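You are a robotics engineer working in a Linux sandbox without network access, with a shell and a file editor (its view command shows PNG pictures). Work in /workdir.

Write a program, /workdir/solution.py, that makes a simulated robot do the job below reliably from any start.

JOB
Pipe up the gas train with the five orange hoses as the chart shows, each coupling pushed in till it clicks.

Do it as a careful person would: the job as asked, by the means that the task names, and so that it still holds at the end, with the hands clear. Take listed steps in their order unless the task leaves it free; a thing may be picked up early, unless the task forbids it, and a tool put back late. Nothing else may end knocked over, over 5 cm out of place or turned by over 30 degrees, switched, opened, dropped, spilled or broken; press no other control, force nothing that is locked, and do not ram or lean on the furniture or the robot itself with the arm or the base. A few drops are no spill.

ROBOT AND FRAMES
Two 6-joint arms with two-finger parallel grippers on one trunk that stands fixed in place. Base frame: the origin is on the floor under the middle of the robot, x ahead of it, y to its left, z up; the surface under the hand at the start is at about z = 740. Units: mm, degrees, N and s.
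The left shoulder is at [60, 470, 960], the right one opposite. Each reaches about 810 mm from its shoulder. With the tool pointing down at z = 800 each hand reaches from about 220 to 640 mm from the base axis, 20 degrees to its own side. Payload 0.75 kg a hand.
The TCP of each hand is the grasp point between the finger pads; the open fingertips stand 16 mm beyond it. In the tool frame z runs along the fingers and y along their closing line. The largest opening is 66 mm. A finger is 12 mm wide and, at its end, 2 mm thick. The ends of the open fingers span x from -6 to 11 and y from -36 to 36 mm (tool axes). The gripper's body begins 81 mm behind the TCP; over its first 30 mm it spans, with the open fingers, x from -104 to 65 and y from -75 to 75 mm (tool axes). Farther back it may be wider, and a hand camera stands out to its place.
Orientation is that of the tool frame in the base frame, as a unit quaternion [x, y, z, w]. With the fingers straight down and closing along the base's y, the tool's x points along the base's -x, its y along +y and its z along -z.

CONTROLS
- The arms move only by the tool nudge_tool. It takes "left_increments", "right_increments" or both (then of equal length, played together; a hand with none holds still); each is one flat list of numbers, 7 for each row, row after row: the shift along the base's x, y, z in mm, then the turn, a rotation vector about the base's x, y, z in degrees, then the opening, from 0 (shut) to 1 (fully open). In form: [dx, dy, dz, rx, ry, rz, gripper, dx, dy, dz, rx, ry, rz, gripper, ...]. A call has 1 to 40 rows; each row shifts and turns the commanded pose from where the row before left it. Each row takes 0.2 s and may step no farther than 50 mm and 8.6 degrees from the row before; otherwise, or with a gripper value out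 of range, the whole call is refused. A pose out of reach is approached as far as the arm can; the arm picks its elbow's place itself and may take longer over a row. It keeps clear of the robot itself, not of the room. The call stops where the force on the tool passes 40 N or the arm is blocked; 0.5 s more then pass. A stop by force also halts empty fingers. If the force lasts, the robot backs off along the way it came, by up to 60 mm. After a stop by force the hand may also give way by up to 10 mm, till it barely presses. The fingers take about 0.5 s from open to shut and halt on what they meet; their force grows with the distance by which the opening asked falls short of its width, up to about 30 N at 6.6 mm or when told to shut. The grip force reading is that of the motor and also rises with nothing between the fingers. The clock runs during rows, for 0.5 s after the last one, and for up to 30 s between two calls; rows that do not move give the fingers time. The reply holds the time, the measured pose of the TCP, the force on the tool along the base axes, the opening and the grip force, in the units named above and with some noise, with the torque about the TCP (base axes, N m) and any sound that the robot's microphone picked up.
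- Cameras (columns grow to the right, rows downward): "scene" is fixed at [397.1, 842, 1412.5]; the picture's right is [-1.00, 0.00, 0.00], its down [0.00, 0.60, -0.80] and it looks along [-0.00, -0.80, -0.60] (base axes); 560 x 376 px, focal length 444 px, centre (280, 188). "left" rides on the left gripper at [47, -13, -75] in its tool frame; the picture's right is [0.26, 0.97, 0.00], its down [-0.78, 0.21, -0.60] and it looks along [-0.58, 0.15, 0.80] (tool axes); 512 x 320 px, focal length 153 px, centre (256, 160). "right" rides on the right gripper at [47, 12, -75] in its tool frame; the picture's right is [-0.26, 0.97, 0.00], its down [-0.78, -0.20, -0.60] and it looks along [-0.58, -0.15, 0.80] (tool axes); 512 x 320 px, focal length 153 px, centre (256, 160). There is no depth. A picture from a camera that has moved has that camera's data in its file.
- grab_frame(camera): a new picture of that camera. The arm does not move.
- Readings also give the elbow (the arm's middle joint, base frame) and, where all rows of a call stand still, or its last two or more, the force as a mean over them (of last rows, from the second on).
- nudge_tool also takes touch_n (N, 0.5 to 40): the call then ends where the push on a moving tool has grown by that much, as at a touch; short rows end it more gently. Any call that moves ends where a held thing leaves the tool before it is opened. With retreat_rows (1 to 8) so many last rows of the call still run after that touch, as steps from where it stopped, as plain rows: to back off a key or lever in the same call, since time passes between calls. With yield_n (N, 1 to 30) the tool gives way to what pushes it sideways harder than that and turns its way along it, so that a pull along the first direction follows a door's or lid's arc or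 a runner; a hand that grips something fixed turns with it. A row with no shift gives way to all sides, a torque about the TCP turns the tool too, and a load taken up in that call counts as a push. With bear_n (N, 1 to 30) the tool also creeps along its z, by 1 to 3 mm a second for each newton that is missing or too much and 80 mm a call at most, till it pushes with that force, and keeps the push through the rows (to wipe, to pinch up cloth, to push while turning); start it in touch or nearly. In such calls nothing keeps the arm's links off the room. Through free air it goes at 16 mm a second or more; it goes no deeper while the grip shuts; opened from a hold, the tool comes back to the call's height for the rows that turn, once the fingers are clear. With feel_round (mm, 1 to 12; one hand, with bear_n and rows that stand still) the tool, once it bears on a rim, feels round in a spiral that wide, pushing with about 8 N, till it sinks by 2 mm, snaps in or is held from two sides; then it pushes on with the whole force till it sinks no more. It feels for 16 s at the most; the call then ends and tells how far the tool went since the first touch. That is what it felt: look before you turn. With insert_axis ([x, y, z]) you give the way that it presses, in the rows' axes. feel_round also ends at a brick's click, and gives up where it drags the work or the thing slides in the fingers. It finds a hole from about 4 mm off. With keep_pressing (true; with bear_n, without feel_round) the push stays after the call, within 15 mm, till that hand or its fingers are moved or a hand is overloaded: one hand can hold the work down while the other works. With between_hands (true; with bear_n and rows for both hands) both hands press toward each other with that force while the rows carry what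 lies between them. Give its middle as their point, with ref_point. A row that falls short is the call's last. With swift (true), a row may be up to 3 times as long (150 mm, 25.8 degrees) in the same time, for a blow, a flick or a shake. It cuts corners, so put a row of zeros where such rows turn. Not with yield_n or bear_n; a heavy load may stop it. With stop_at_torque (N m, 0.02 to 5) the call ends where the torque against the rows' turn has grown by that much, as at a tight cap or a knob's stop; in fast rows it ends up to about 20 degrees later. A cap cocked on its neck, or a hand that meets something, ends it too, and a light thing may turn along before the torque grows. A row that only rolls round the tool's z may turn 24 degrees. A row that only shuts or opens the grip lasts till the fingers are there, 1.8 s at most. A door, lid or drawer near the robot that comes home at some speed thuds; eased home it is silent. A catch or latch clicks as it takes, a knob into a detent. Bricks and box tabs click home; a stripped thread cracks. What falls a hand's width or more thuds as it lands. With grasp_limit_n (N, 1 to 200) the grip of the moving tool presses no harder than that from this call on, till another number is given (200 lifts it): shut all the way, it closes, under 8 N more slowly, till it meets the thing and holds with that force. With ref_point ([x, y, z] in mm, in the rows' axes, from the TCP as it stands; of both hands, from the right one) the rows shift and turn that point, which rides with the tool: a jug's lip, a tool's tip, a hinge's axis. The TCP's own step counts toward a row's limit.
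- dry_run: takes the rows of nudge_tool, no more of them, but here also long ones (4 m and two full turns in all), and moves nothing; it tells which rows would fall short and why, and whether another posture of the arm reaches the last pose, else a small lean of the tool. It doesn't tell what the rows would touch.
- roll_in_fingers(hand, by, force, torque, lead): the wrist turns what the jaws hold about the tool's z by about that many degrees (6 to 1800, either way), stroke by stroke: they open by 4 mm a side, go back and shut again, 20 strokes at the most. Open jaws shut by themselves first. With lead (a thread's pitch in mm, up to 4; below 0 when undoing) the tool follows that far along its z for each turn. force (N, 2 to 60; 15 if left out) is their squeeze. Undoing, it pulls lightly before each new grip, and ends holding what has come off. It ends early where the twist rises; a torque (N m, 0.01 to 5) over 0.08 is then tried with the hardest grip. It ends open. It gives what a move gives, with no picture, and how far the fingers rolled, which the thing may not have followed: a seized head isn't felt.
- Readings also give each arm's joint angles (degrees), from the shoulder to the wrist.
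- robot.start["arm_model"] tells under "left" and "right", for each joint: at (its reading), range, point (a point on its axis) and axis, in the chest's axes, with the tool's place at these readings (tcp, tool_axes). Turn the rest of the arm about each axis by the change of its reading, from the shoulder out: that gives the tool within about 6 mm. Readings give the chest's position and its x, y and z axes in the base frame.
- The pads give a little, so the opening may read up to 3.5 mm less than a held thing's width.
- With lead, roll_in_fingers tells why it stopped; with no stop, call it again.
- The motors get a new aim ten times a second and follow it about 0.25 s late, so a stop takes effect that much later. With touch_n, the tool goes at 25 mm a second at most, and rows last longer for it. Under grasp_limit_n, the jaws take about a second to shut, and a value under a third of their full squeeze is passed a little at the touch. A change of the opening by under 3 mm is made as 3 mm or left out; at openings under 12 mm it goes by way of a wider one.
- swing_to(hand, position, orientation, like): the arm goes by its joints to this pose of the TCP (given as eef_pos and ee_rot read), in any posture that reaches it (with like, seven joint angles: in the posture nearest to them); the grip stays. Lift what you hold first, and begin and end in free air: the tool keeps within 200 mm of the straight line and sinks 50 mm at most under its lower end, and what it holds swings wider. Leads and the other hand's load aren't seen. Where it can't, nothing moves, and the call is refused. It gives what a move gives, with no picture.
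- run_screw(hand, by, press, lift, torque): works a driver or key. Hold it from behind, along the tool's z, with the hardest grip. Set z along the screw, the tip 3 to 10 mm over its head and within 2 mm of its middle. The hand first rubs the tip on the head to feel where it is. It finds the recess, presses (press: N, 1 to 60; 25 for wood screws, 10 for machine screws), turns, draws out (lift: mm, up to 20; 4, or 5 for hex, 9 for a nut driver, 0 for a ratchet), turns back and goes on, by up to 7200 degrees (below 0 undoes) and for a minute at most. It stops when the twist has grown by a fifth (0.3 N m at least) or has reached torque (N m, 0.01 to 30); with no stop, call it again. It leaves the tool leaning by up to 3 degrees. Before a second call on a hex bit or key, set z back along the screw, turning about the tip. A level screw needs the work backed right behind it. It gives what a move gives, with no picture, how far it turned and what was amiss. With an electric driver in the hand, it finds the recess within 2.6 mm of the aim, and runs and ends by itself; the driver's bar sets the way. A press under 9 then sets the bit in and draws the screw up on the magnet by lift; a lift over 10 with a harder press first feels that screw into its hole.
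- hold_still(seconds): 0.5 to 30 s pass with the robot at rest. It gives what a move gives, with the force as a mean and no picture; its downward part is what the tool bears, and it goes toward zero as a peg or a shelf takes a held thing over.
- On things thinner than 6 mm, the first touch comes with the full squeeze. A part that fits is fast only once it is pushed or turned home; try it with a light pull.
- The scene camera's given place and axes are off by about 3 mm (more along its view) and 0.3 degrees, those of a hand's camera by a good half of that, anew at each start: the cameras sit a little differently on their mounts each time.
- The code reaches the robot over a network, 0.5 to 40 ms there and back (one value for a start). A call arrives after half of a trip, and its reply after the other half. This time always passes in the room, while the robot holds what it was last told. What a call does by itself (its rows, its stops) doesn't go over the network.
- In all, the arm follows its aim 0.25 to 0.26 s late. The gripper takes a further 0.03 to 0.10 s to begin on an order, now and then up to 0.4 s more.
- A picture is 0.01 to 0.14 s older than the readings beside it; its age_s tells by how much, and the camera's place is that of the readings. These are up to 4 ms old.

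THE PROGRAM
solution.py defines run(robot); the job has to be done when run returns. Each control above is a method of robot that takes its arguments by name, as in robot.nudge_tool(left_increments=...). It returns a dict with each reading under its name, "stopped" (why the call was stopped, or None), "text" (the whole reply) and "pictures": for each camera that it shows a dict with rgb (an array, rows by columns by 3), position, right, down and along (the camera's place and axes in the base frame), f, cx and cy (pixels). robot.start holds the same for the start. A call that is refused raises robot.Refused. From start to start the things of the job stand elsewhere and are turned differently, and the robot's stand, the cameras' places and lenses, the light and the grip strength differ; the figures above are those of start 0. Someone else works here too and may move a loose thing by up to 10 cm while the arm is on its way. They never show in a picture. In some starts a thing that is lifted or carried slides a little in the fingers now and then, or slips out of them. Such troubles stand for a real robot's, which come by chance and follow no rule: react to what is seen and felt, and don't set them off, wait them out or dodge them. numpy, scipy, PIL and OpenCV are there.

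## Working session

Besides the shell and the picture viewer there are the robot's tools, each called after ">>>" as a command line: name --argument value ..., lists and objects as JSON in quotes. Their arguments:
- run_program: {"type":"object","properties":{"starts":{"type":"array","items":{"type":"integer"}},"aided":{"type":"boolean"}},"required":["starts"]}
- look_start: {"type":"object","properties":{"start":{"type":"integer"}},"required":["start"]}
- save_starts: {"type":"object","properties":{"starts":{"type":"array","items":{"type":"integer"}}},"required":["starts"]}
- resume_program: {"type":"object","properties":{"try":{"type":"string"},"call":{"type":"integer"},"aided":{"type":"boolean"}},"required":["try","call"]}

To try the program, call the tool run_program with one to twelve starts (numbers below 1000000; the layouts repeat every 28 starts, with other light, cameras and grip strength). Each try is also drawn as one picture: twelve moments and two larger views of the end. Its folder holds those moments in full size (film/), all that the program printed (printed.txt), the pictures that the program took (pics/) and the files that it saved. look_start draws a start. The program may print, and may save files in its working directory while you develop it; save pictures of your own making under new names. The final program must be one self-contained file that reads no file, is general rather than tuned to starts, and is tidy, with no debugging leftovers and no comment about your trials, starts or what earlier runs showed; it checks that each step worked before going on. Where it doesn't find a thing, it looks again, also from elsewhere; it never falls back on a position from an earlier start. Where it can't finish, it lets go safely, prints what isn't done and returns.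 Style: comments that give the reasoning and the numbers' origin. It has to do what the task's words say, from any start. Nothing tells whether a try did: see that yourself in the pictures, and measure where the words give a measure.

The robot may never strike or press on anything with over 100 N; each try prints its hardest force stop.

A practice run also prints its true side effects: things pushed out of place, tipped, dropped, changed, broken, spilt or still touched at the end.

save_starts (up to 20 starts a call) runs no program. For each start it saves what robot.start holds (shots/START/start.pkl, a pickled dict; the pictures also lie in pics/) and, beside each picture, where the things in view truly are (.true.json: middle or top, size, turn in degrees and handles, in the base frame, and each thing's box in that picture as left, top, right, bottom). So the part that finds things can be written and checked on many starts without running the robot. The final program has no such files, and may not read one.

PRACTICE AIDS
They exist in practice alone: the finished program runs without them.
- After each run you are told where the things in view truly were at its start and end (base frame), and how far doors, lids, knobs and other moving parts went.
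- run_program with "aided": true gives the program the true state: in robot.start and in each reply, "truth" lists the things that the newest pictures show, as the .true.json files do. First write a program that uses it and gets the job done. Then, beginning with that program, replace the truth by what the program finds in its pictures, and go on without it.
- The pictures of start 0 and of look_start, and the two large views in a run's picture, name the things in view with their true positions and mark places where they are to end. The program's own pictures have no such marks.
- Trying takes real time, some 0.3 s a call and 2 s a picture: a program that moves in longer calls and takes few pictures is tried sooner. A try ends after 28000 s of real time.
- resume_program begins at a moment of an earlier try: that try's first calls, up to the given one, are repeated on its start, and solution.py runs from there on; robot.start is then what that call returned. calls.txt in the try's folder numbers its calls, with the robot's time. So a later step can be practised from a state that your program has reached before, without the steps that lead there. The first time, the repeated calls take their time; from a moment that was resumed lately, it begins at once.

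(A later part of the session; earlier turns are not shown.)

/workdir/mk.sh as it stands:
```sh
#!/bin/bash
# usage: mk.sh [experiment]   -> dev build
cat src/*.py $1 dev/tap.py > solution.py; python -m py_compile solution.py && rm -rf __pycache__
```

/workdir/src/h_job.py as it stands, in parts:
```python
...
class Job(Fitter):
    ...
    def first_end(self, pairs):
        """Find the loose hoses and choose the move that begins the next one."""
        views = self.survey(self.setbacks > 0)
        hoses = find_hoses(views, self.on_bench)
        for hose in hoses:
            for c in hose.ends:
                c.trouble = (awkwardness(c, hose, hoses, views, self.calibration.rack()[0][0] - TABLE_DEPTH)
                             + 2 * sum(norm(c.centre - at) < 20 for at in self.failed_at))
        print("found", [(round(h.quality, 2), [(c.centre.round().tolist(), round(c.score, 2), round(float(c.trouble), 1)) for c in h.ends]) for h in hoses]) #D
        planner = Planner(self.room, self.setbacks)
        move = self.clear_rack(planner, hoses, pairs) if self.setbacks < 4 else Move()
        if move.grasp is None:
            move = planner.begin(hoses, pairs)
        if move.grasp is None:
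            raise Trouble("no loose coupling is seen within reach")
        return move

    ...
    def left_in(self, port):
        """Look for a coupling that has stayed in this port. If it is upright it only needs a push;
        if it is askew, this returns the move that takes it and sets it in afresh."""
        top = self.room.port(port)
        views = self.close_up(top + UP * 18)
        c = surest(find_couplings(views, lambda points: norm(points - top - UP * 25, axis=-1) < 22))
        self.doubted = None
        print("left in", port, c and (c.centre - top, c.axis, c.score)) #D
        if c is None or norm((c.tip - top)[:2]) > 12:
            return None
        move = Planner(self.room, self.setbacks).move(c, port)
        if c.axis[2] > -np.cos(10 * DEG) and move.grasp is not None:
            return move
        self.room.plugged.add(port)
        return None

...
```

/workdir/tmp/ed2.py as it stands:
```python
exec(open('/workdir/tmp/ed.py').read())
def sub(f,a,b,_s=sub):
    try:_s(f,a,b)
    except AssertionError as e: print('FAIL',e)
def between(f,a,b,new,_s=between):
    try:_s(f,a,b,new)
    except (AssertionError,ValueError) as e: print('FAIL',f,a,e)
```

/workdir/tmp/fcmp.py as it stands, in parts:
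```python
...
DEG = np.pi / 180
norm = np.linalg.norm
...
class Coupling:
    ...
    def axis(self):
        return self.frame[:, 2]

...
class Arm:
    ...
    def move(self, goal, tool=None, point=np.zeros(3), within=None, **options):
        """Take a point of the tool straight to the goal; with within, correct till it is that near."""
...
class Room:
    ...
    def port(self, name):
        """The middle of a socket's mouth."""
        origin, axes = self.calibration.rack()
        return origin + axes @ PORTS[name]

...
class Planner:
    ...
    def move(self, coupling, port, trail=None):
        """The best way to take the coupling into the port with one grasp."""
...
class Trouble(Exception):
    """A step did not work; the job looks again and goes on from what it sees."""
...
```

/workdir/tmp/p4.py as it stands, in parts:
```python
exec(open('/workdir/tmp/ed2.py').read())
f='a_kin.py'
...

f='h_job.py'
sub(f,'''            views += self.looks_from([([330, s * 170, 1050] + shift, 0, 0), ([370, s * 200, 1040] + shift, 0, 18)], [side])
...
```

View /workdir/tmp/a.png

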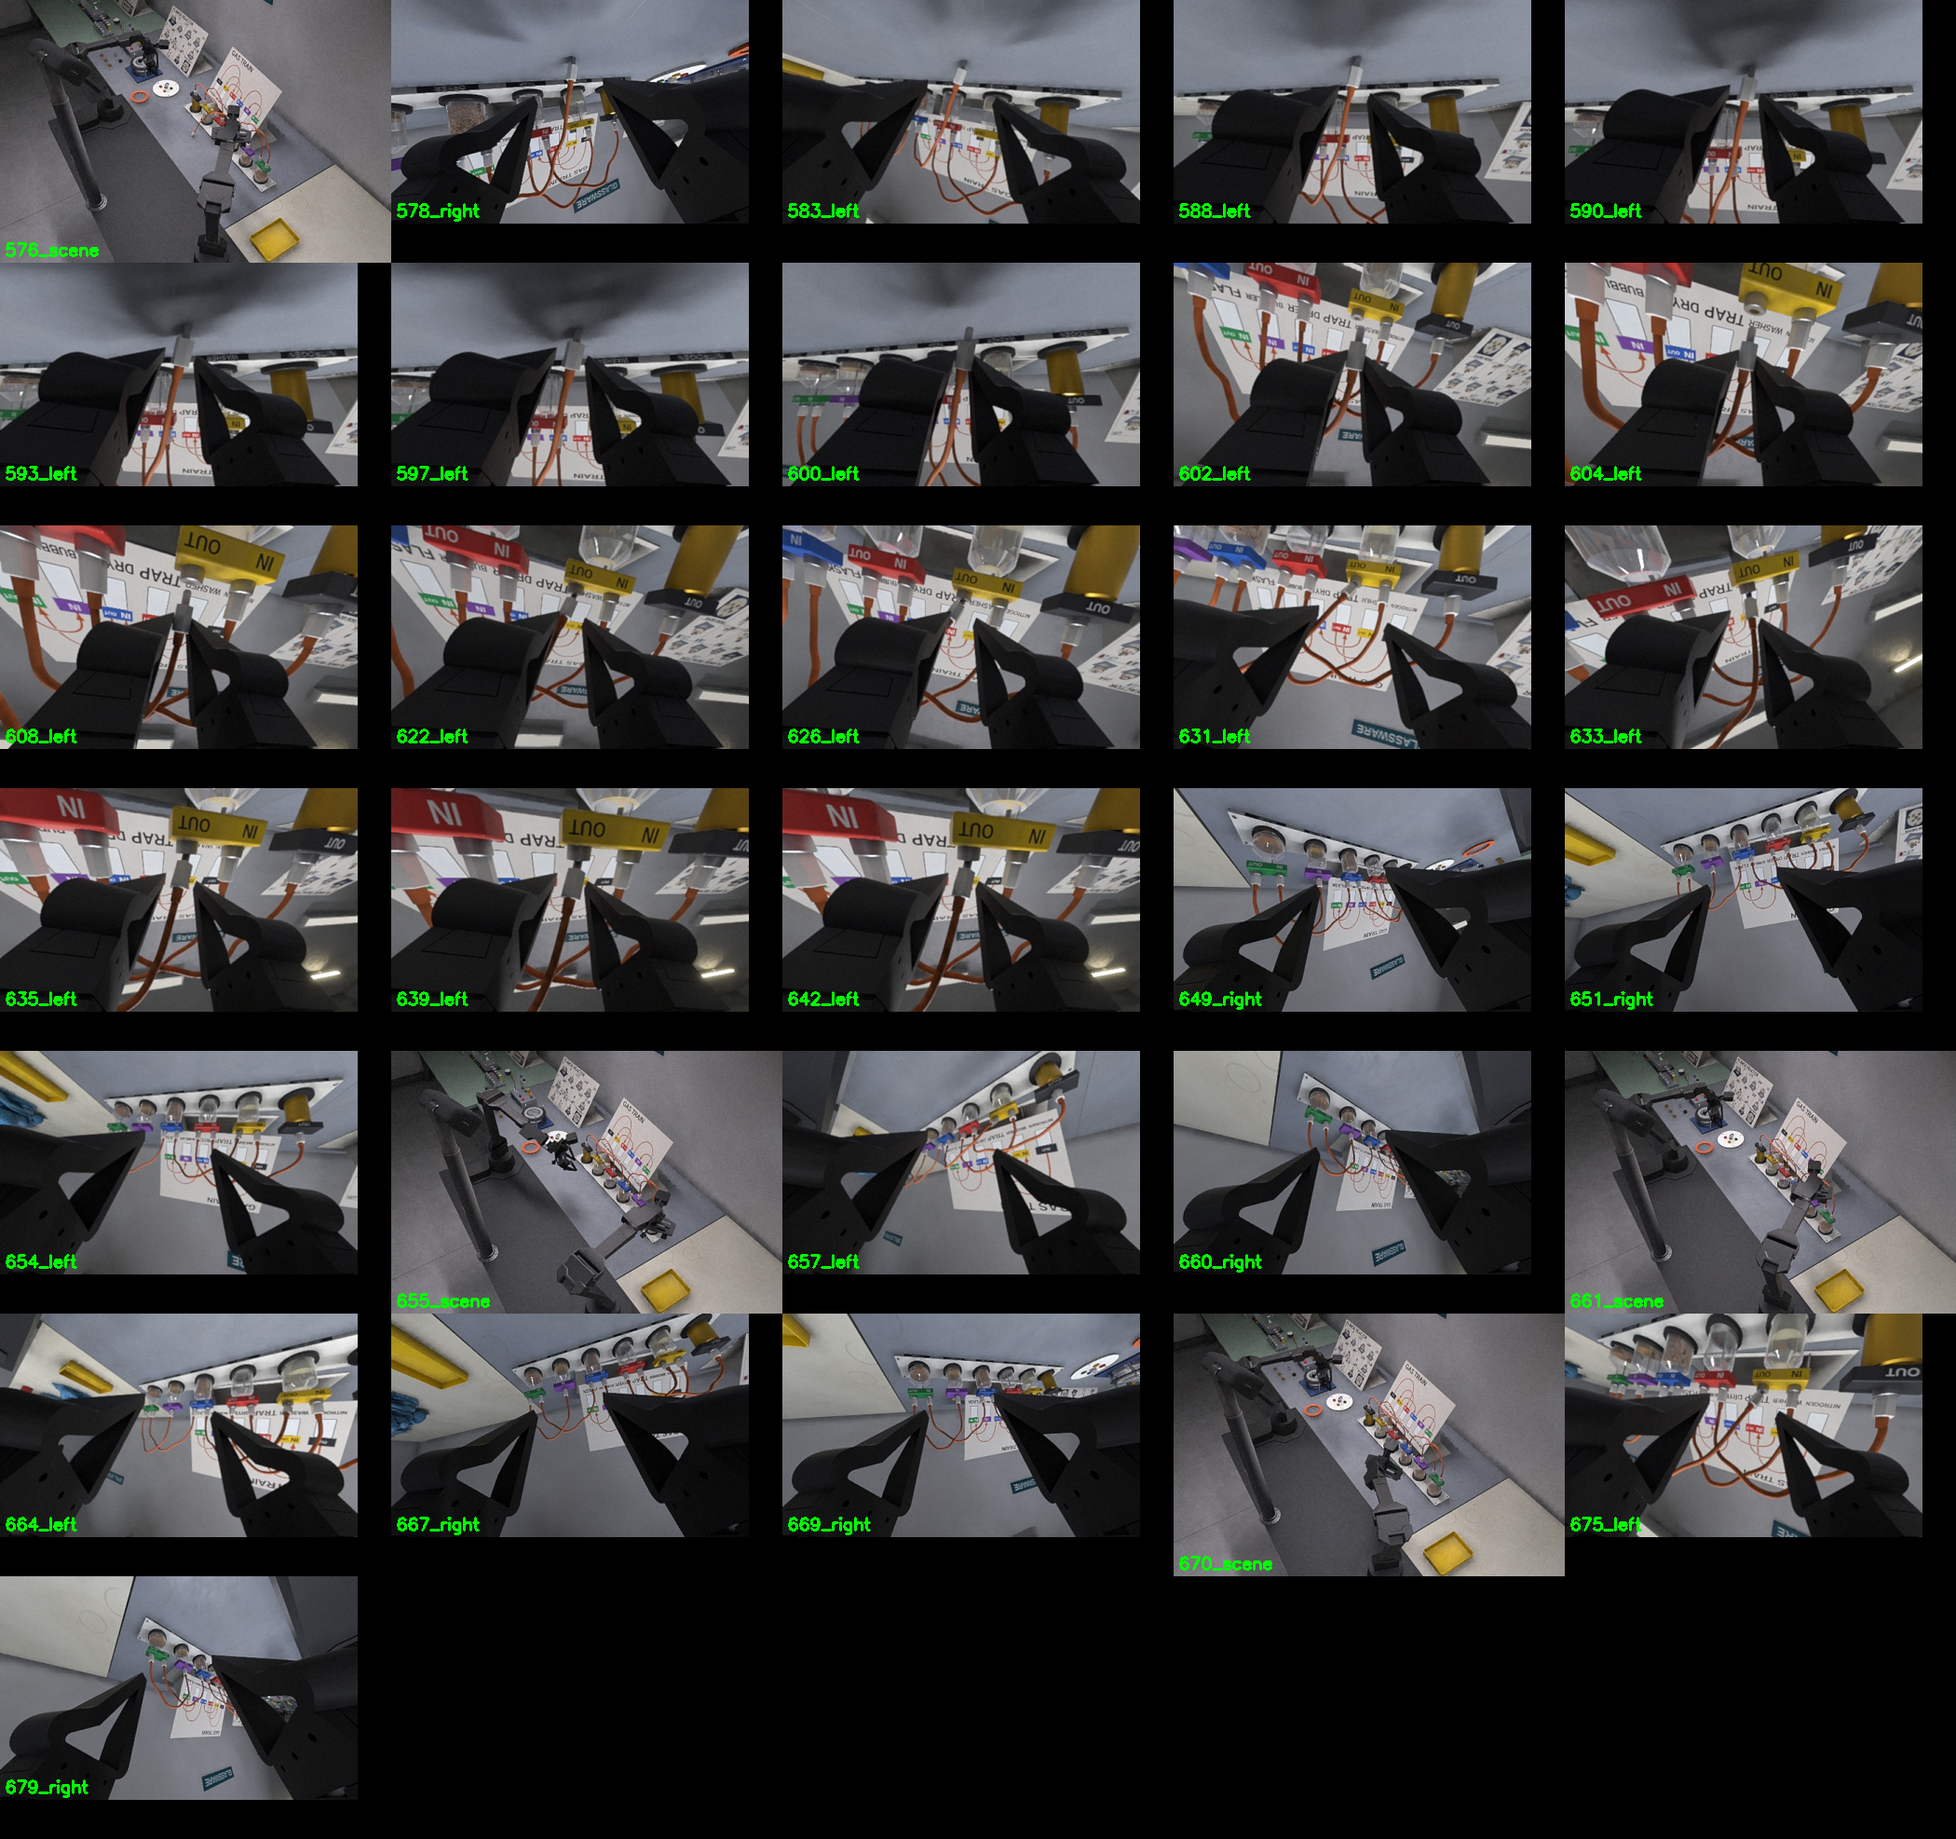

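```bash
cd /workdir && cat > tmp/p5.py <<'E'
exec(open('/workdir/tmp/ed2.py').read())
f='h_job.py'
sub(f,'''        if c.axis[2] > -np.cos(10 * DEG) and move.grasp is not None:
            return move
''','''        if c.axis[2] > -np.cos(10 * DEG) and move.grasp is not None:
            self.doubted = port  # it may well stay there, if this grasp fails
            return move
''')
sub(f,'''        if move.grasp is None:
            raise Trouble("the hose's loose end is not seen within reach")
''','''        if move.grasp is None:
            self.doubted = port if norm(guess.centre - room.port(port)) < 80 else None
            raise Trouble("the hose's loose end is not seen within reach")
''')
E
python tmp/p5.py && ./mk.sh
```

```text
(no output)
```

>>> run_program --starts '[7062,11098,13116,14125,15134,16143,17152,18161,19170,20179,21188,22197]' --aided true

```text
start 7062: the program ran to its end; ended at 894 s after 650 calls; force stops 0; side effects: none; picture: runs/032_start7062/film.png
truly, at the start (base frame, mm): gas hose middle [294.0, 294.0, 744.0]; hose coupling middle [351.0, 466.0, 747.0], turned -19.0 degrees; hose coupling middle [235.0, 122.0, 747.0], turned 161.0 degrees; gas hose middle [338.0, 31.0, 744.0]; hose coupling middle [372.0, 209.0, 747.0], turned -15.0 degrees; hose coupling middle [320.0, -149.0, 747.0], turned 177.0 degrees; gas hose middle [320.0, 127.0, 744.0]; hose coupling middle [343.0, 308.0, 747.0], turned -10.0 degrees; hose coupling middle [304.0, -54.0, 747.0], turned 176.0 degrees; gas hose middle [368.0, -63.0, 744.0]; hose coupling middle [361.0, 119.0, 747.0], turned -2.0 degrees; hose coupling middle [396.0, -242.0, 747.0], turned -166.0 degrees; gas hose middle [426.0, 77.0, 744.0]; hose coupling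 middle [385.0, 254.0, 747.0], turned 16.0 degrees; hose coupling middle [450.0, -103.0, 747.0], turned -174.0 degrees; hose chart middle [665.0, 141.0, 913.0], turned -94.0 degrees
truly, at the end (base frame, mm): gas hose middle [506.0, 172.0, 968.0]; hose coupling middle [505.0, 255.0, 877.0], turned 54.0 degrees; hose coupling middle [504.0, 96.0, 877.0], turned 12.0 degrees; gas hose middle [498.0, 120.0, 964.0]; hose coupling middle [504.0, 211.0, 877.0], turned -176.0 degrees; hose coupling middle [505.0, 25.0, 877.0], turned 100.0 degrees; gas hose middle [503.0, 241.0, 961.0]; hose coupling middle [505.0, 140.0, 877.0], turned 46.0 degrees; hose coupling middle [505.0, 347.0, 877.0], turned 11.0 degrees; gas hose middle [506.0, -179.0, 971.0]; hose coupling middle [505.0, -112.0, 877.0], turned 160.0 degrees; hose coupling middle [505.0, -250.0, 877.0], turned 129.0 degrees; gas hose middle [509.0, -115.0, 965.0]; hose coupling middle [505.0, -19.0, 877.0], turned 55.0 degrees; hose coupling middle [505.0, -205.0, 877.0], turned 101.0 degrees; yellow tray middle [350.0, -505.0, 757.0], turned -90.0 degrees
real 933 s, 650 calls

start 11098: the program ran to its end; ended at 797 s after 582 calls; force stops 0; side effects: none; picture: runs/032_start11098/film.png
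truly, at the start (base frame, mm): gas hose middle [251.0, 101.0, 744.0]; hose coupling middle [278.0, 281.0, 747.0], turned -9.0 degrees; hose coupling middle [221.0, -78.0, 747.0], turned 171.0 degrees; gas hose middle [374.0, 5.0, 745.0]; hose coupling middle [356.0, 186.0, 747.0], turned 4.0 degrees; hose coupling middle [397.0, -175.0, 751.0], turned -171.0 degrees; gas hose middle [411.0, 30.0, 751.0]; hose coupling middle [438.0, 209.0, 748.0], turned -14.0 degrees; hose coupling middle [372.0, -146.0, 748.0], turned 176.0 degrees; gas hose middle [387.0, -135.0, 747.0]; hose coupling middle [429.0, 41.0, 748.0], turned -16.0 degrees; hose coupling middle [339.0, -310.0, 747.0], turned 163.0 degrees; gas hose middle [408.0, 73.0, 746.0]; hose coupling middle [391.0, 252.0, 748.0], turned 9.0 degrees; hose coupling middle [407.0, -108.0, 748.0], turned -179.0 degrees; hose chart middle [678.0, -73.0, 913.0], turned -99.0 degrees
truly, at the end (base frame, mm): gas hose middle [515.0, 123.0, 968.0]; hose coupling middle [505.0, 205.0, 877.0], turned 53.0 degrees; hose coupling middle [505.0, 45.0, 877.0], turned 28.0 degrees; gas hose middle [507.0, -165.0, 964.0]; hose coupling middle [505.0, -70.0, 877.0], turned 60.0 degrees; hose coupling middle [505.0, -256.0, 877.0], turned 59.0 degrees; gas hose middle [508.0, 70.0, 963.0]; hose coupling middle [505.0, 161.0, 877.0], turned 11.0 degrees; hose coupling middle [505.0, -26.0, 877.0], turned -159.0 degrees; gas hose middle [493.0, -223.0, 968.0]; hose coupling middle [504.0, -300.0, 877.0], turned 111.0 degrees; hose coupling middle [506.0, -163.0, 877.0], turned 135.0 degrees; gas hose middle [500.0, 194.0, 959.0]; hose coupling middle [505.0, 297.0, 877.0], turned -161.0 degrees; hose coupling middle [505.0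, 90.0, 877.0], turned -148.0 degrees; yellow tray middle [350.0, -555.0, 757.0], turned -90.0 degrees
real 937 s, 582 calls

start 13116: the program ran to its end; ended at 711 s after 522 calls; force stops 0; side effects: none; picture: runs/032_start13116/film.png
truly, at the start (base frame, mm): gas hose middle [337.0, 163.0, 744.0]; hose coupling middle [401.0, 332.0, 747.0], turned -21.0 degrees; hose coupling middle [270.0, -6.0, 747.0], turned 159.0 degrees; gas hose middle [314.0, -215.0, 744.0]; hose coupling middle [323.0, -34.0, 749.0], turned -1.0 degrees; hose coupling middle [293.0, -395.0, 747.0], turned 173.0 degrees; gas hose middle [339.0, 30.0, 744.0]; hose coupling middle [399.0, 201.0, 747.0], turned -18.0 degrees; hose coupling middle [276.0, -140.0, 747.0], turned 161.0 degrees; gas hose middle [336.0, -119.0, 752.0]; hose coupling middle [289.0, 55.0, 755.0], turned 20.0 degrees; hose coupling middle [353.0, -298.0, 747.0], turned -179.0 degrees; gas hose middle [456.0, 84.0, 744.0]; hose coupling middle [435.0, 264.0, 747.0], turned 6.0 degrees; hose coupling middle [473.0, -97.0, 747.0], turned -174.0 degrees; hose chart middle [742.0, 45.0, 913.0], turned -93.0 degrees
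truly, at the end (base frame, mm): gas hose middle [551.0, 141.0, 960.0]; hose coupling middle [555.0, 247.0, 877.0], turned 49.0 degrees; hose coupling middle [554.0, 39.0, 877.0], turned 24.0 degrees; gas hose middle [555.0, -279.0, 971.0]; hose coupling middle [555.0, -213.0, 877.0], turned 159.0 degrees; hose coupling middle [555.0, -350.0, 877.0], turned 129.0 degrees; gas hose middle [556.0, 20.0, 965.0]; hose coupling middle [555.0, 111.0, 878.0], turned 118.0 degrees; hose coupling middle [555.0, -75.0, 877.0], turned 129.0 degrees; gas hose middle [542.0, -205.0, 962.0]; hose coupling middle [554.0, -305.0, 877.0], turned 101.0 degrees; hose coupling middle [555.0, -120.0, 877.0], turned 131.0 degrees; gas hose middle [560.0, 71.0, 968.0]; hose coupling middle [555.0, 155.0, 877.0], turned 50.0 degrees; hose coupling middle [555.0, -5.0, 877.0], turned 41.0 degrees; sealing ring middle [335.0, 520.0, 746.0], turned -90.0 degrees
real 718 s, 522 calls

start 14125: the program ran to its end; ended at 966 s after 668 calls; force stops 0; side effects: none; picture: runs/032_start14125/film.png
truly, at the start (base frame, mm): gas hose middle [316.0, 229.0, 744.0]; hose coupling middle [346.0, 408.0, 747.0], turned -10.0 degrees; hose coupling middle [283.0, 50.0, 747.0], turned 170.0 degrees; gas hose middle [395.0, -6.0, 747.0]; hose coupling middle [332.0, 164.0, 747.0], turned 14.0 degrees; hose coupling middle [481.0, -165.0, 747.0], turned -144.0 degrees; gas hose middle [397.0, 175.0, 745.0]; hose coupling middle [417.0, 355.0, 747.0], turned -4.0 degrees; hose coupling middle [360.0, -2.0, 748.0], turned 167.0 degrees; gas hose middle [426.0, -45.0, 753.0]; hose coupling middle [477.0, 129.0, 749.0], turned -33.0 degrees; hose coupling middle [385.0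, -221.0, 747.0], turned 172.0 degrees; gas hose middle [478.0, 246.0, 744.0]; hose coupling middle [501.0, 426.0, 747.0], turned -8.0 degrees; hose coupling middle [452.0, 67.0, 747.0], turned 172.0 degrees
truly, at the end (base frame, mm): gas hose middle [556.0, 172.0, 969.0]; hose coupling middle [555.0, 255.0, 878.0], turned 52.0 degrees; hose coupling middle [555.0, 96.0, 877.0], turned 9.0 degrees; gas hose middle [550.0, -114.0, 964.0]; hose coupling middle [555.0, -19.0, 877.0], turned 110.0 degrees; hose coupling middle [554.0, -206.0, 877.0], turned -14.0 degrees; gas hose middle [551.0, 119.0, 964.0]; hose coupling middle [555.0, 211.0, 877.0], turned 101.0 degrees; hose coupling middle [555.0, 24.0, 877.0], turned 161.0 degrees; gas hose middle [543.0, -172.0, 969.0]; hose coupling middle [554.0, -249.0, 877.0], turned 73.0 degrees; hose coupling middle [556.0, -113.0, 877.0], turned -166.0 degrees; gas hose middle [548.0, 250.0, 956.0]; hose coupling middle [555.0, 140.0, 877.0], turned 52.0 degrees; hose coupling middle [555.0, 347.0, 877.0], turned 147.0 degrees; yellow tray middle [400.0, -505.0, 757.0], turned -90.0 degrees
real 1053 s, 668 calls

start 15134: the program ran to its end; ended at 758 s after 569 calls; force stops 0; side effects: none; picture: runs/032_start15134/film.png
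truly, at the start (base frame, mm): gas hose middle [292.0, 72.0, 744.0]; hose coupling middle [338.0, 248.0, 747.0], turned -15.0 degrees; hose coupling middle [243.0, -103.0, 747.0], turned 165.0 degrees; gas hose middle [272.0, -136.0, 748.0]; hose coupling middle [235.0, 41.0, 748.0], turned 14.0 degrees; hose coupling middle [295.0, -316.0, 747.0], turned -175.0 degrees; gas hose middle [355.0, -38.0, 744.0]; hose coupling middle [373.0, 143.0, 747.0], turned -6.0 degrees; hose coupling middle [334.0, -218.0, 747.0], turned 174.0 degrees; gas hose middle [371.0, -180.0, 745.0]; hose coupling middle [423.0, -7.0, 753.0], turned -22.0 degrees; hose coupling middle [343.0, -359.0, 747.0], turned 177.0 degrees; gas hose middle [430.0, -31.0, 744.0]; hose coupling middle [425.0, 151.0, 747.0], turned -2.0 degrees; hose coupling middle [448.0, -211.0, 747.0], turned -172.0 degrees; hose chart middle [711.0, -157.0, 913.0], turned -83.0 degrees
truly, at the end (base frame, mm): gas hose middle [506.0, 22.0, 969.0]; hose coupling middle [505.0, 105.0, 877.0], turned 50.0 degrees; hose coupling middle [505.0, -55.0, 877.0], turned 42.0 degrees; gas hose middle [488.0, -320.0, 965.0]; hose coupling middle [504.0, -399.0, 877.0], turned 113.0 degrees; hose coupling middle [505.0, -263.0, 877.0], turned 117.0 degrees; gas hose middle [508.0, -35.0, 965.0]; hose coupling middle [505.0, 60.0, 877.0], turned 51.0 degrees; hose coupling middle [505.0, -125.0, 877.0], turned 60.0 degrees; gas hose middle [498.0, -258.0, 964.0]; hose coupling middle [505.0, -355.0, 877.0], turned 122.0 degrees; hose coupling middle [505.0, -170.0, 877.0], turned 132.0 degrees; gas hose middle [503.0, 91.0, 960.0]; hose coupling middle [505.0, 197.0, 877.0], turned 21.0 degrees; hose coupling middle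 [505.0, -11.0, 877.0], turned 64.0 degrees; sealing ring middle [285.0, 470.0, 746.0], turned -90.0 degrees
real 777 s, 569 calls

start 16143: the program ran to its end; ended at 792 s after 565 calls; force stops 0; side effects: none; picture: runs/032_start16143/film.png
truly, at the start (base frame, mm): gas hose middle [315.0, 297.0, 744.0]; hose coupling middle [351.0, 475.0, 747.0], turned -12.0 degrees; hose coupling middle [277.0, 120.0, 747.0], turned 168.0 degrees; gas hose middle [327.0, -68.0, 744.0]; hose coupling middle [319.0, 113.0, 747.0], turned 2.0 degrees; hose coupling middle [333.0, -250.0, 747.0], turned -178.0 degrees; gas hose middle [388.0, 243.0, 744.0]; hose coupling middle [400.0, 425.0, 747.0], turned -4.0 degrees; hose coupling middle [373.0, 62.0, 747.0], turned 176.0 degrees; gas hose middle [460.0, 64.0, 747.0]; hose coupling middle [463.0, 245.0, 748.0], turned 0.0 degrees; hose coupling middle [449.0, -118.0, 747.0], turned 176.0 degrees; gas hose middle [473.0, 183.0, 744.0]; hose coupling middle [501.0, 362.0, 747.0], turned -9.0 degrees; hose coupling middle [443.0, 4.0, 747.0], turned 171.0 degrees; hose chart middle [757.0, -45.0, 913.0], turned -107.0 degrees
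truly, at the end (base frame, mm): gas hose middle [559.0, 172.0, 968.0]; hose coupling middle [555.0, 255.0, 877.0], turned 40.0 degrees; hose coupling middle [555.0, 96.0, 877.0], turned 13.0 degrees; gas hose middle [549.0, -174.0, 970.0]; hose coupling middle [554.0, -249.0, 877.0], turned 117.0 degrees; hose coupling middle [555.0, -112.0, 877.0], turned 131.0 degrees; gas hose middle [551.0, -115.0, 964.0]; hose coupling middle [555.0, -19.0, 877.0], turned 19.0 degrees; hose coupling middle [555.0, -206.0, 877.0], turned 61.0 degrees; gas hose middle [542.0, 124.0, 961.0]; hose coupling middle [555.0, 25.0, 877.0], turned -65.0 degrees; hose coupling middle [555.0, 211.0, 877.0], turned -85.0 degrees; gas hose middle [556.0, 247.0, 958.0]; hose coupling middle [554.0, 348.0, 877.0], turned 145.0 degrees; hose coupling middle [554.0, 140.0, 877.0], turned 77.0 degrees; yellow tray middle [400.0, -505.0, 757.0], turned -90.0 degrees
real 868 s, 565 calls

start 17152: the program ran to its end; ended at 996 s after 714 calls; force stops 0; side effects: none; picture: runs/032_start17152/film.png
truly, at the start (base frame, mm): gas hose middle [267.0, 8.0, 744.0]; hose coupling middle [258.0, 189.0, 747.0], turned 2.0 degrees; hose coupling middle [272.0, -173.0, 747.0], turned -178.0 degrees; gas hose middle [330.0, -135.0, 744.0]; hose coupling middle [342.0, 46.0, 747.0], turned -4.0 degrees; hose coupling middle [314.0, -316.0, 747.0], turned 176.0 degrees; gas hose middle [403.0, -17.0, 744.0]; hose coupling middle [426.0, 163.0, 747.0], turned -10.0 degrees; hose coupling middle [384.0, -198.0, 747.0], turned 175.0 degrees; gas hose middle [432.0, -191.0, 746.0]; hose coupling middle [460.0, -13.0, 756.0], turned -13.0 degrees; hose coupling middle [421.0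, -372.0, 747.0], turned -180.0 degrees; gas hose middle [444.0, 105.0, 744.0]; hose coupling middle [428.0, 285.0, 747.0], turned 5.0 degrees; hose coupling middle [458.0, -77.0, 747.0], turned -175.0 degrees
truly, at the end (base frame, mm): gas hose middle [560.0, 146.0, 960.0]; hose coupling middle [555.0, 247.0, 877.0], turned 129.0 degrees; hose coupling middle [555.0, 40.0, 877.0], turned 126.0 degrees; gas hose middle [555.0, -284.0, 971.0]; hose coupling middle [555.0, -212.0, 877.0], turned 52.0 degrees; hose coupling middle [555.0, -349.0, 877.0], turned 42.0 degrees; gas hose middle [557.0, 20.0, 965.0]; hose coupling middle [555.0, 111.0, 877.0], turned 117.0 degrees; hose coupling middle [555.0, -75.0, 877.0], turned 130.0 degrees; gas hose middle [545.0, -207.0, 962.0]; hose coupling middle [555.0, -306.0, 877.0], turned 115.0 degrees; hose coupling middle [555.0, -120.0, 877.0], turned 134.0 degrees; gas hose middle [555.0, 73.0, 969.0]; hose coupling middle [555.0, 155.0, 877.0], turned 51.0 degrees; hose coupling middle [556.0, -4.0, 877.0], turned 80.0 degrees; sealing ring middle [335.0, 520.0, 746.0], turned -90.0 degrees
real 1044 s, 714 calls

start 18161: the program ran to its end; ended at 794 s after 603 calls; force stops 0; side effects: none; picture: runs/032_start18161/film.png
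truly, at the start (base frame, mm): gas hose middle [231.0, 246.0, 744.0]; hose coupling middle [221.0, 427.0, 747.0], turned 3.0 degrees; hose coupling middle [237.0, 65.0, 747.0], turned -177.0 degrees; gas hose middle [265.0, -69.0, 744.0]; hose coupling middle [277.0, 113.0, 747.0], turned -4.0 degrees; hose coupling middle [251.0, -250.0, 747.0], turned 176.0 degrees; gas hose middle [347.0, 230.0, 744.0]; hose coupling middle [362.0, 410.0, 747.0], turned -5.0 degrees; hose coupling middle [329.0, 49.0, 747.0], turned 175.0 degrees; gas hose middle [347.0, 4.0, 744.0]; hose coupling middle [369.0, 184.0, 747.0], turned -8.0 degrees; hose coupling middle [321.0, -175.0, 747.0], turned 172.0 degrees; gas hose middle [418.0, 219.0, 744.0]; hose coupling middle [449.0, 398.0, 747.0], turned -10.0 degrees; hose coupling middle [384.0, 40.0, 747.0], turned 170.0 degrees; hose chart middle [715.0, 119.0, 913.0], turned -85.0 degrees
truly, at the end (base frame, mm): gas hose middle [227.0, 238.0, 744.0]; hose coupling middle [222.0, 419.0, 747.0], turned 3.0 degrees; hose coupling middle [222.0, 56.0, 747.0], turned 177.0 degrees; gas hose middle [504.0, -185.0, 971.0]; hose coupling middle [506.0, -249.0, 877.0], turned 47.0 degrees; hose coupling middle [504.0, -113.0, 877.0], turned 76.0 degrees; gas hose middle [504.0, 177.0, 968.0]; hose coupling middle [505.0, 96.0, 877.0], turned 119.0 degrees; gas hose middle [497.0, -114.0, 964.0]; hose coupling middle [505.0, -19.0, 877.0], turned 49.0 degrees; hose coupling middle [504.0, -205.0, 877.0], turned 61.0 degrees; gas hose middle [507.0, 245.0, 960.0]; hose coupling middle [505.0, 140.0, 877.0], turned 129.0 degrees; yellow tray middle [350.0, -505.0, 757.0], turned -90.0 degrees; sealing ring middle [285.0, 620.0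, 746.0], turned -90.0 degrees; reactor lid middle [455.0, 605.0, 760.0], turned -90.0 degrees
real 727 s, 603 calls

start 19170: the program ran to its end; ended at 814 s after 597 calls; force stops 0; side effects: none; picture: runs/032_start19170/film.png
truly, at the start (base frame, mm): gas hose middle [253.0, 52.0, 744.0]; hose coupling middle [274.0, 232.0, 747.0], turned -7.0 degrees; hose coupling middle [230.0, -128.0, 747.0], turned 173.0 degrees; gas hose middle [278.0, -191.0, 744.0]; hose coupling middle [297.0, -11.0, 747.0], turned -7.0 degrees; hose coupling middle [256.0, -372.0, 747.0], turned 174.0 degrees; gas hose middle [416.0, -64.0, 746.0]; hose coupling middle [439.0, 116.0, 748.0], turned -10.0 degrees; hose coupling middle [398.0, -245.0, 747.0], turned 176.0 degrees; gas hose middle [351.0, -138.0, 744.0]; hose coupling middle [364.0, 43.0, 747.0], turned -5.0 degrees; hose coupling middle [335.0, -319.0, 747.0], turned 176.0 degrees; gas hose middle [424.0, 56.0, 744.0]; hose coupling middle [403.0, 236.0, 747.0], turned 6.0 degrees; hose coupling middle [443.0, -125.0, 747.0], turned -174.0 degrees; hose chart middle [726.0, -6.0, 913.0], turned -89.0 degrees
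truly, at the end (base frame, mm): gas hose middle [510.0, 22.0, 968.0]; hose coupling middle [505.0, 105.0, 877.0], turned 54.0 degrees; hose coupling middle [505.0, -54.0, 877.0], turned 54.0 degrees; gas hose middle [499.0, -334.0, 970.0]; hose coupling middle [505.0, -262.0, 877.0], turned 51.0 degrees; hose coupling middle [505.0, -400.0, 877.0], turned 37.0 degrees; gas hose middle [507.0, -31.0, 964.0]; hose coupling middle [505.0, 60.0, 877.0], turned 172.0 degrees; hose coupling middle [505.0, -125.0, 877.0], turned 99.0 degrees; gas hose middle [504.0, -259.0, 965.0]; hose coupling middle [505.0, -355.0, 877.0], turned 111.0 degrees; hose coupling middle [505.0, -170.0, 877.0], turned 135.0 degrees; gas hose middle [503.0, 90.0, 960.0]; hose coupling middle [505.0, 197.0, 877.0], turned 20.0 degrees; hose coupling middle [505.0, -11.0, 877.0], turned 74.0 degrees; sealing ring middle [285.0, 470.0, 746.0], turned -90.0 degrees
real 834 s, 597 calls

start 20179: the program ran to its end; ended at 810 s after 581 calls; force stops 0; side effects: none; picture: runs/032_start20179/film.png
truly, at the start (base frame, mm): gas hose middle [292.0, -51.0, 744.0]; hose coupling middle [288.0, 131.0, 747.0], turned 1.0 degrees; hose coupling middle [294.0, -232.0, 747.0], turned -179.0 degrees; gas hose middle [328.0, -222.0, 744.0]; hose coupling middle [319.0, -40.0, 747.0], turned 2.0 degrees; hose coupling middle [335.0, -403.0, 747.0], turned -177.0 degrees; gas hose middle [483.0, -75.0, 744.0]; hose coupling middle [488.0, 106.0, 747.0], turned -5.0 degrees; hose coupling middle [485.0, -257.0, 747.0], turned -179.0 degrees; gas hose middle [428.0, -227.0, 744.0]; hose coupling middle [461.0, -48.0, 747.0], turned -8.0 degrees; hose coupling middle [380.0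, -402.0, 747.0], turned 164.0 degrees; gas hose middle [459.0, 40.0, 744.0]; hose coupling middle [479.0, 220.0, 747.0], turned -8.0 degrees; hose coupling middle [438.0, -141.0, 747.0], turned 173.0 degrees
truly, at the end (base frame, mm): gas hose middle [560.0, -30.0, 964.0]; hose coupling middle [555.0, 61.0, 877.0], turned 120.0 degrees; hose coupling middle [555.0, -125.0, 877.0], turned 131.0 degrees; gas hose middle [555.0, -335.0, 971.0]; hose coupling middle [555.0, -262.0, 877.0], turned 51.0 degrees; hose coupling middle [554.0, -400.0, 877.0], turned 53.0 degrees; gas hose middle [554.0, 95.0, 960.0]; hose coupling middle [555.0, 198.0, 877.0], turned 129.0 degrees; hose coupling middle [555.0, -10.0, 877.0], turned 130.0 degrees; gas hose middle [544.0, -256.0, 962.0]; hose coupling middle [555.0, -356.0, 877.0], turned 140.0 degrees; hose coupling middle [555.0, -170.0, 877.0], turned 124.0 degrees; gas hose middle [557.0, 27.0, 969.0]; hose coupling middle [555.0, 105.0, 877.0], turned 120.0 degrees; hose coupling middle [555.0, -55.0, 877.0], turned 93.0 degrees; sealing ring middle [335.0, 470.0, 746.0], turned -90.0 degrees
real 831 s, 581 calls

start 21188: the program ran to its end; ended at 835 s after 612 calls; force stops 0; side effects: none; picture: runs/032_start21188/film.png
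truly, at the start (base frame, mm): gas hose middle [296.0, 197.0, 744.0]; hose coupling middle [303.0, 378.0, 747.0], turned -2.0 degrees; hose coupling middle [287.0, 15.0, 747.0], turned 178.0 degrees; gas hose middle [350.0, -87.0, 750.0]; hose coupling middle [276.0, 78.0, 752.0], turned 25.0 degrees; hose coupling middle [421.0, -255.0, 748.0], turned -157.0 degrees; gas hose middle [486.0, 29.0, 744.0]; hose coupling middle [475.0, 210.0, 747.0], turned 3.0 degrees; hose coupling middle [493.0, -153.0, 747.0], turned -178.0 degrees; gas hose middle [381.0, -152.0, 744.0]; hose coupling middle [393.0, 29.0, 747.0], turned -2.0 degrees; hose coupling middle [363.0, -333.0, 747.0], turned 175.0 degrees; gas hose middle [348.0, 52.0, 744.0]; hose coupling middle [408.0, 224.0, 747.0], turned -18.0 degrees; hose coupling middle [286.0, -119.0, 747.0], turned 163.0 degrees
truly, at the end (base frame, mm): gas hose middle [555.0, 191.0, 961.0]; hose coupling middle [555.0, 297.0, 878.0], turned 50.0 degrees; hose coupling middle [555.0, 90.0, 877.0], turned 29.0 degrees; gas hose middle [545.0, -230.0, 969.0]; hose coupling middle [555.0, -299.0, 877.0], turned -126.0 degrees; hose coupling middle [555.0, -163.0, 877.0], turned 14.0 degrees; gas hose middle [552.0, 122.0, 968.0]; hose coupling middle [555.0, 205.0, 877.0], turned 23.0 degrees; hose coupling middle [555.0, 45.0, 877.0], turned 76.0 degrees; gas hose middle [556.0, -161.0, 965.0]; hose coupling middle [554.0, -70.0, 877.0], turned 168.0 degrees; hose coupling middle [555.0, -255.0, 877.0], turned 131.0 degrees; gas hose middle [562.0, 70.0, 964.0]; hose coupling middle [555.0, 160.0, 877.0], turned 173.0 degrees; hose coupling middle [555.0, -25.0, 877.0], turned 100.0 degrees; sealing ring middle [335.0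, 570.0, 746.0], turned -90.0 degrees
real 878 s, 612 calls

start 22197: the program ran to its end; ended at 766 s after 553 calls; force stops 0; side effects: none; picture: runs/032_start22197/film.png
truly, at the start (base frame, mm): gas hose middle [322.0, 140.0, 744.0]; hose coupling middle [371.0, 315.0, 747.0], turned -16.0 degrees; hose coupling middle [270.0, -34.0, 747.0], turned 164.0 degrees; gas hose middle [427.0, -90.0, 751.0]; hose coupling middle [524.0, 63.0, 759.0], turned -33.0 degrees; hose coupling middle [328.0, -242.0, 747.0], turned 148.0 degrees; gas hose middle [430.0, 16.0, 744.0]; hose coupling middle [369.0, 186.0, 747.0], turned 21.0 degrees; hose coupling middle [481.0, -159.0, 747.0], turned -164.0 degrees; gas hose middle [415.0, -172.0, 744.0]; hose coupling middle [417.0, 10.0, 747.0], turned 2.0 degrees; hose coupling middle [405.0, -353.0, 747.0], turned 178.0 degrees; gas hose middle [449.0, 101.0, 744.0]; hose coupling middle [419.0, 280.0, 747.0], turned 8.0 degrees; hose coupling middle [483.0, -77.0, 747.0], turned -166.0 degrees
truly, at the end (base frame, mm): gas hose middle [554.0, 149.0, 959.0]; hose coupling middle [555.0, 40.0, 877.0], turned 92.0 degrees; hose coupling middle [555.0, 248.0, 877.0], turned 134.0 degrees; gas hose middle [544.0, -206.0, 961.0]; hose coupling middle [555.0, -306.0, 877.0], turned 53.0 degrees; hose coupling middle [555.0, -119.0, 877.0], turned 138.0 degrees; gas hose middle [553.0, 16.0, 965.0]; hose coupling middle [555.0, 111.0, 877.0], turned 71.0 degrees; hose coupling middle [555.0, -75.0, 877.0], turned 71.0 degrees; gas hose middle [562.0, -284.0, 971.0]; hose coupling middle [555.0, -212.0, 877.0], turned 52.0 degrees; hose coupling middle [555.0, -349.0, 877.0], turned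 108.0 degrees; gas hose middle [555.0, 71.0, 968.0]; hose coupling middle [555.0, 155.0, 877.0], turned 42.0 degrees; hose coupling middle [555.0, -4.0, 877.0], turned 68.0 degrees; sealing ring middle [335.0, 520.0, 746.0], turned -90.0 degrees
real 797 s, 553 calls
```

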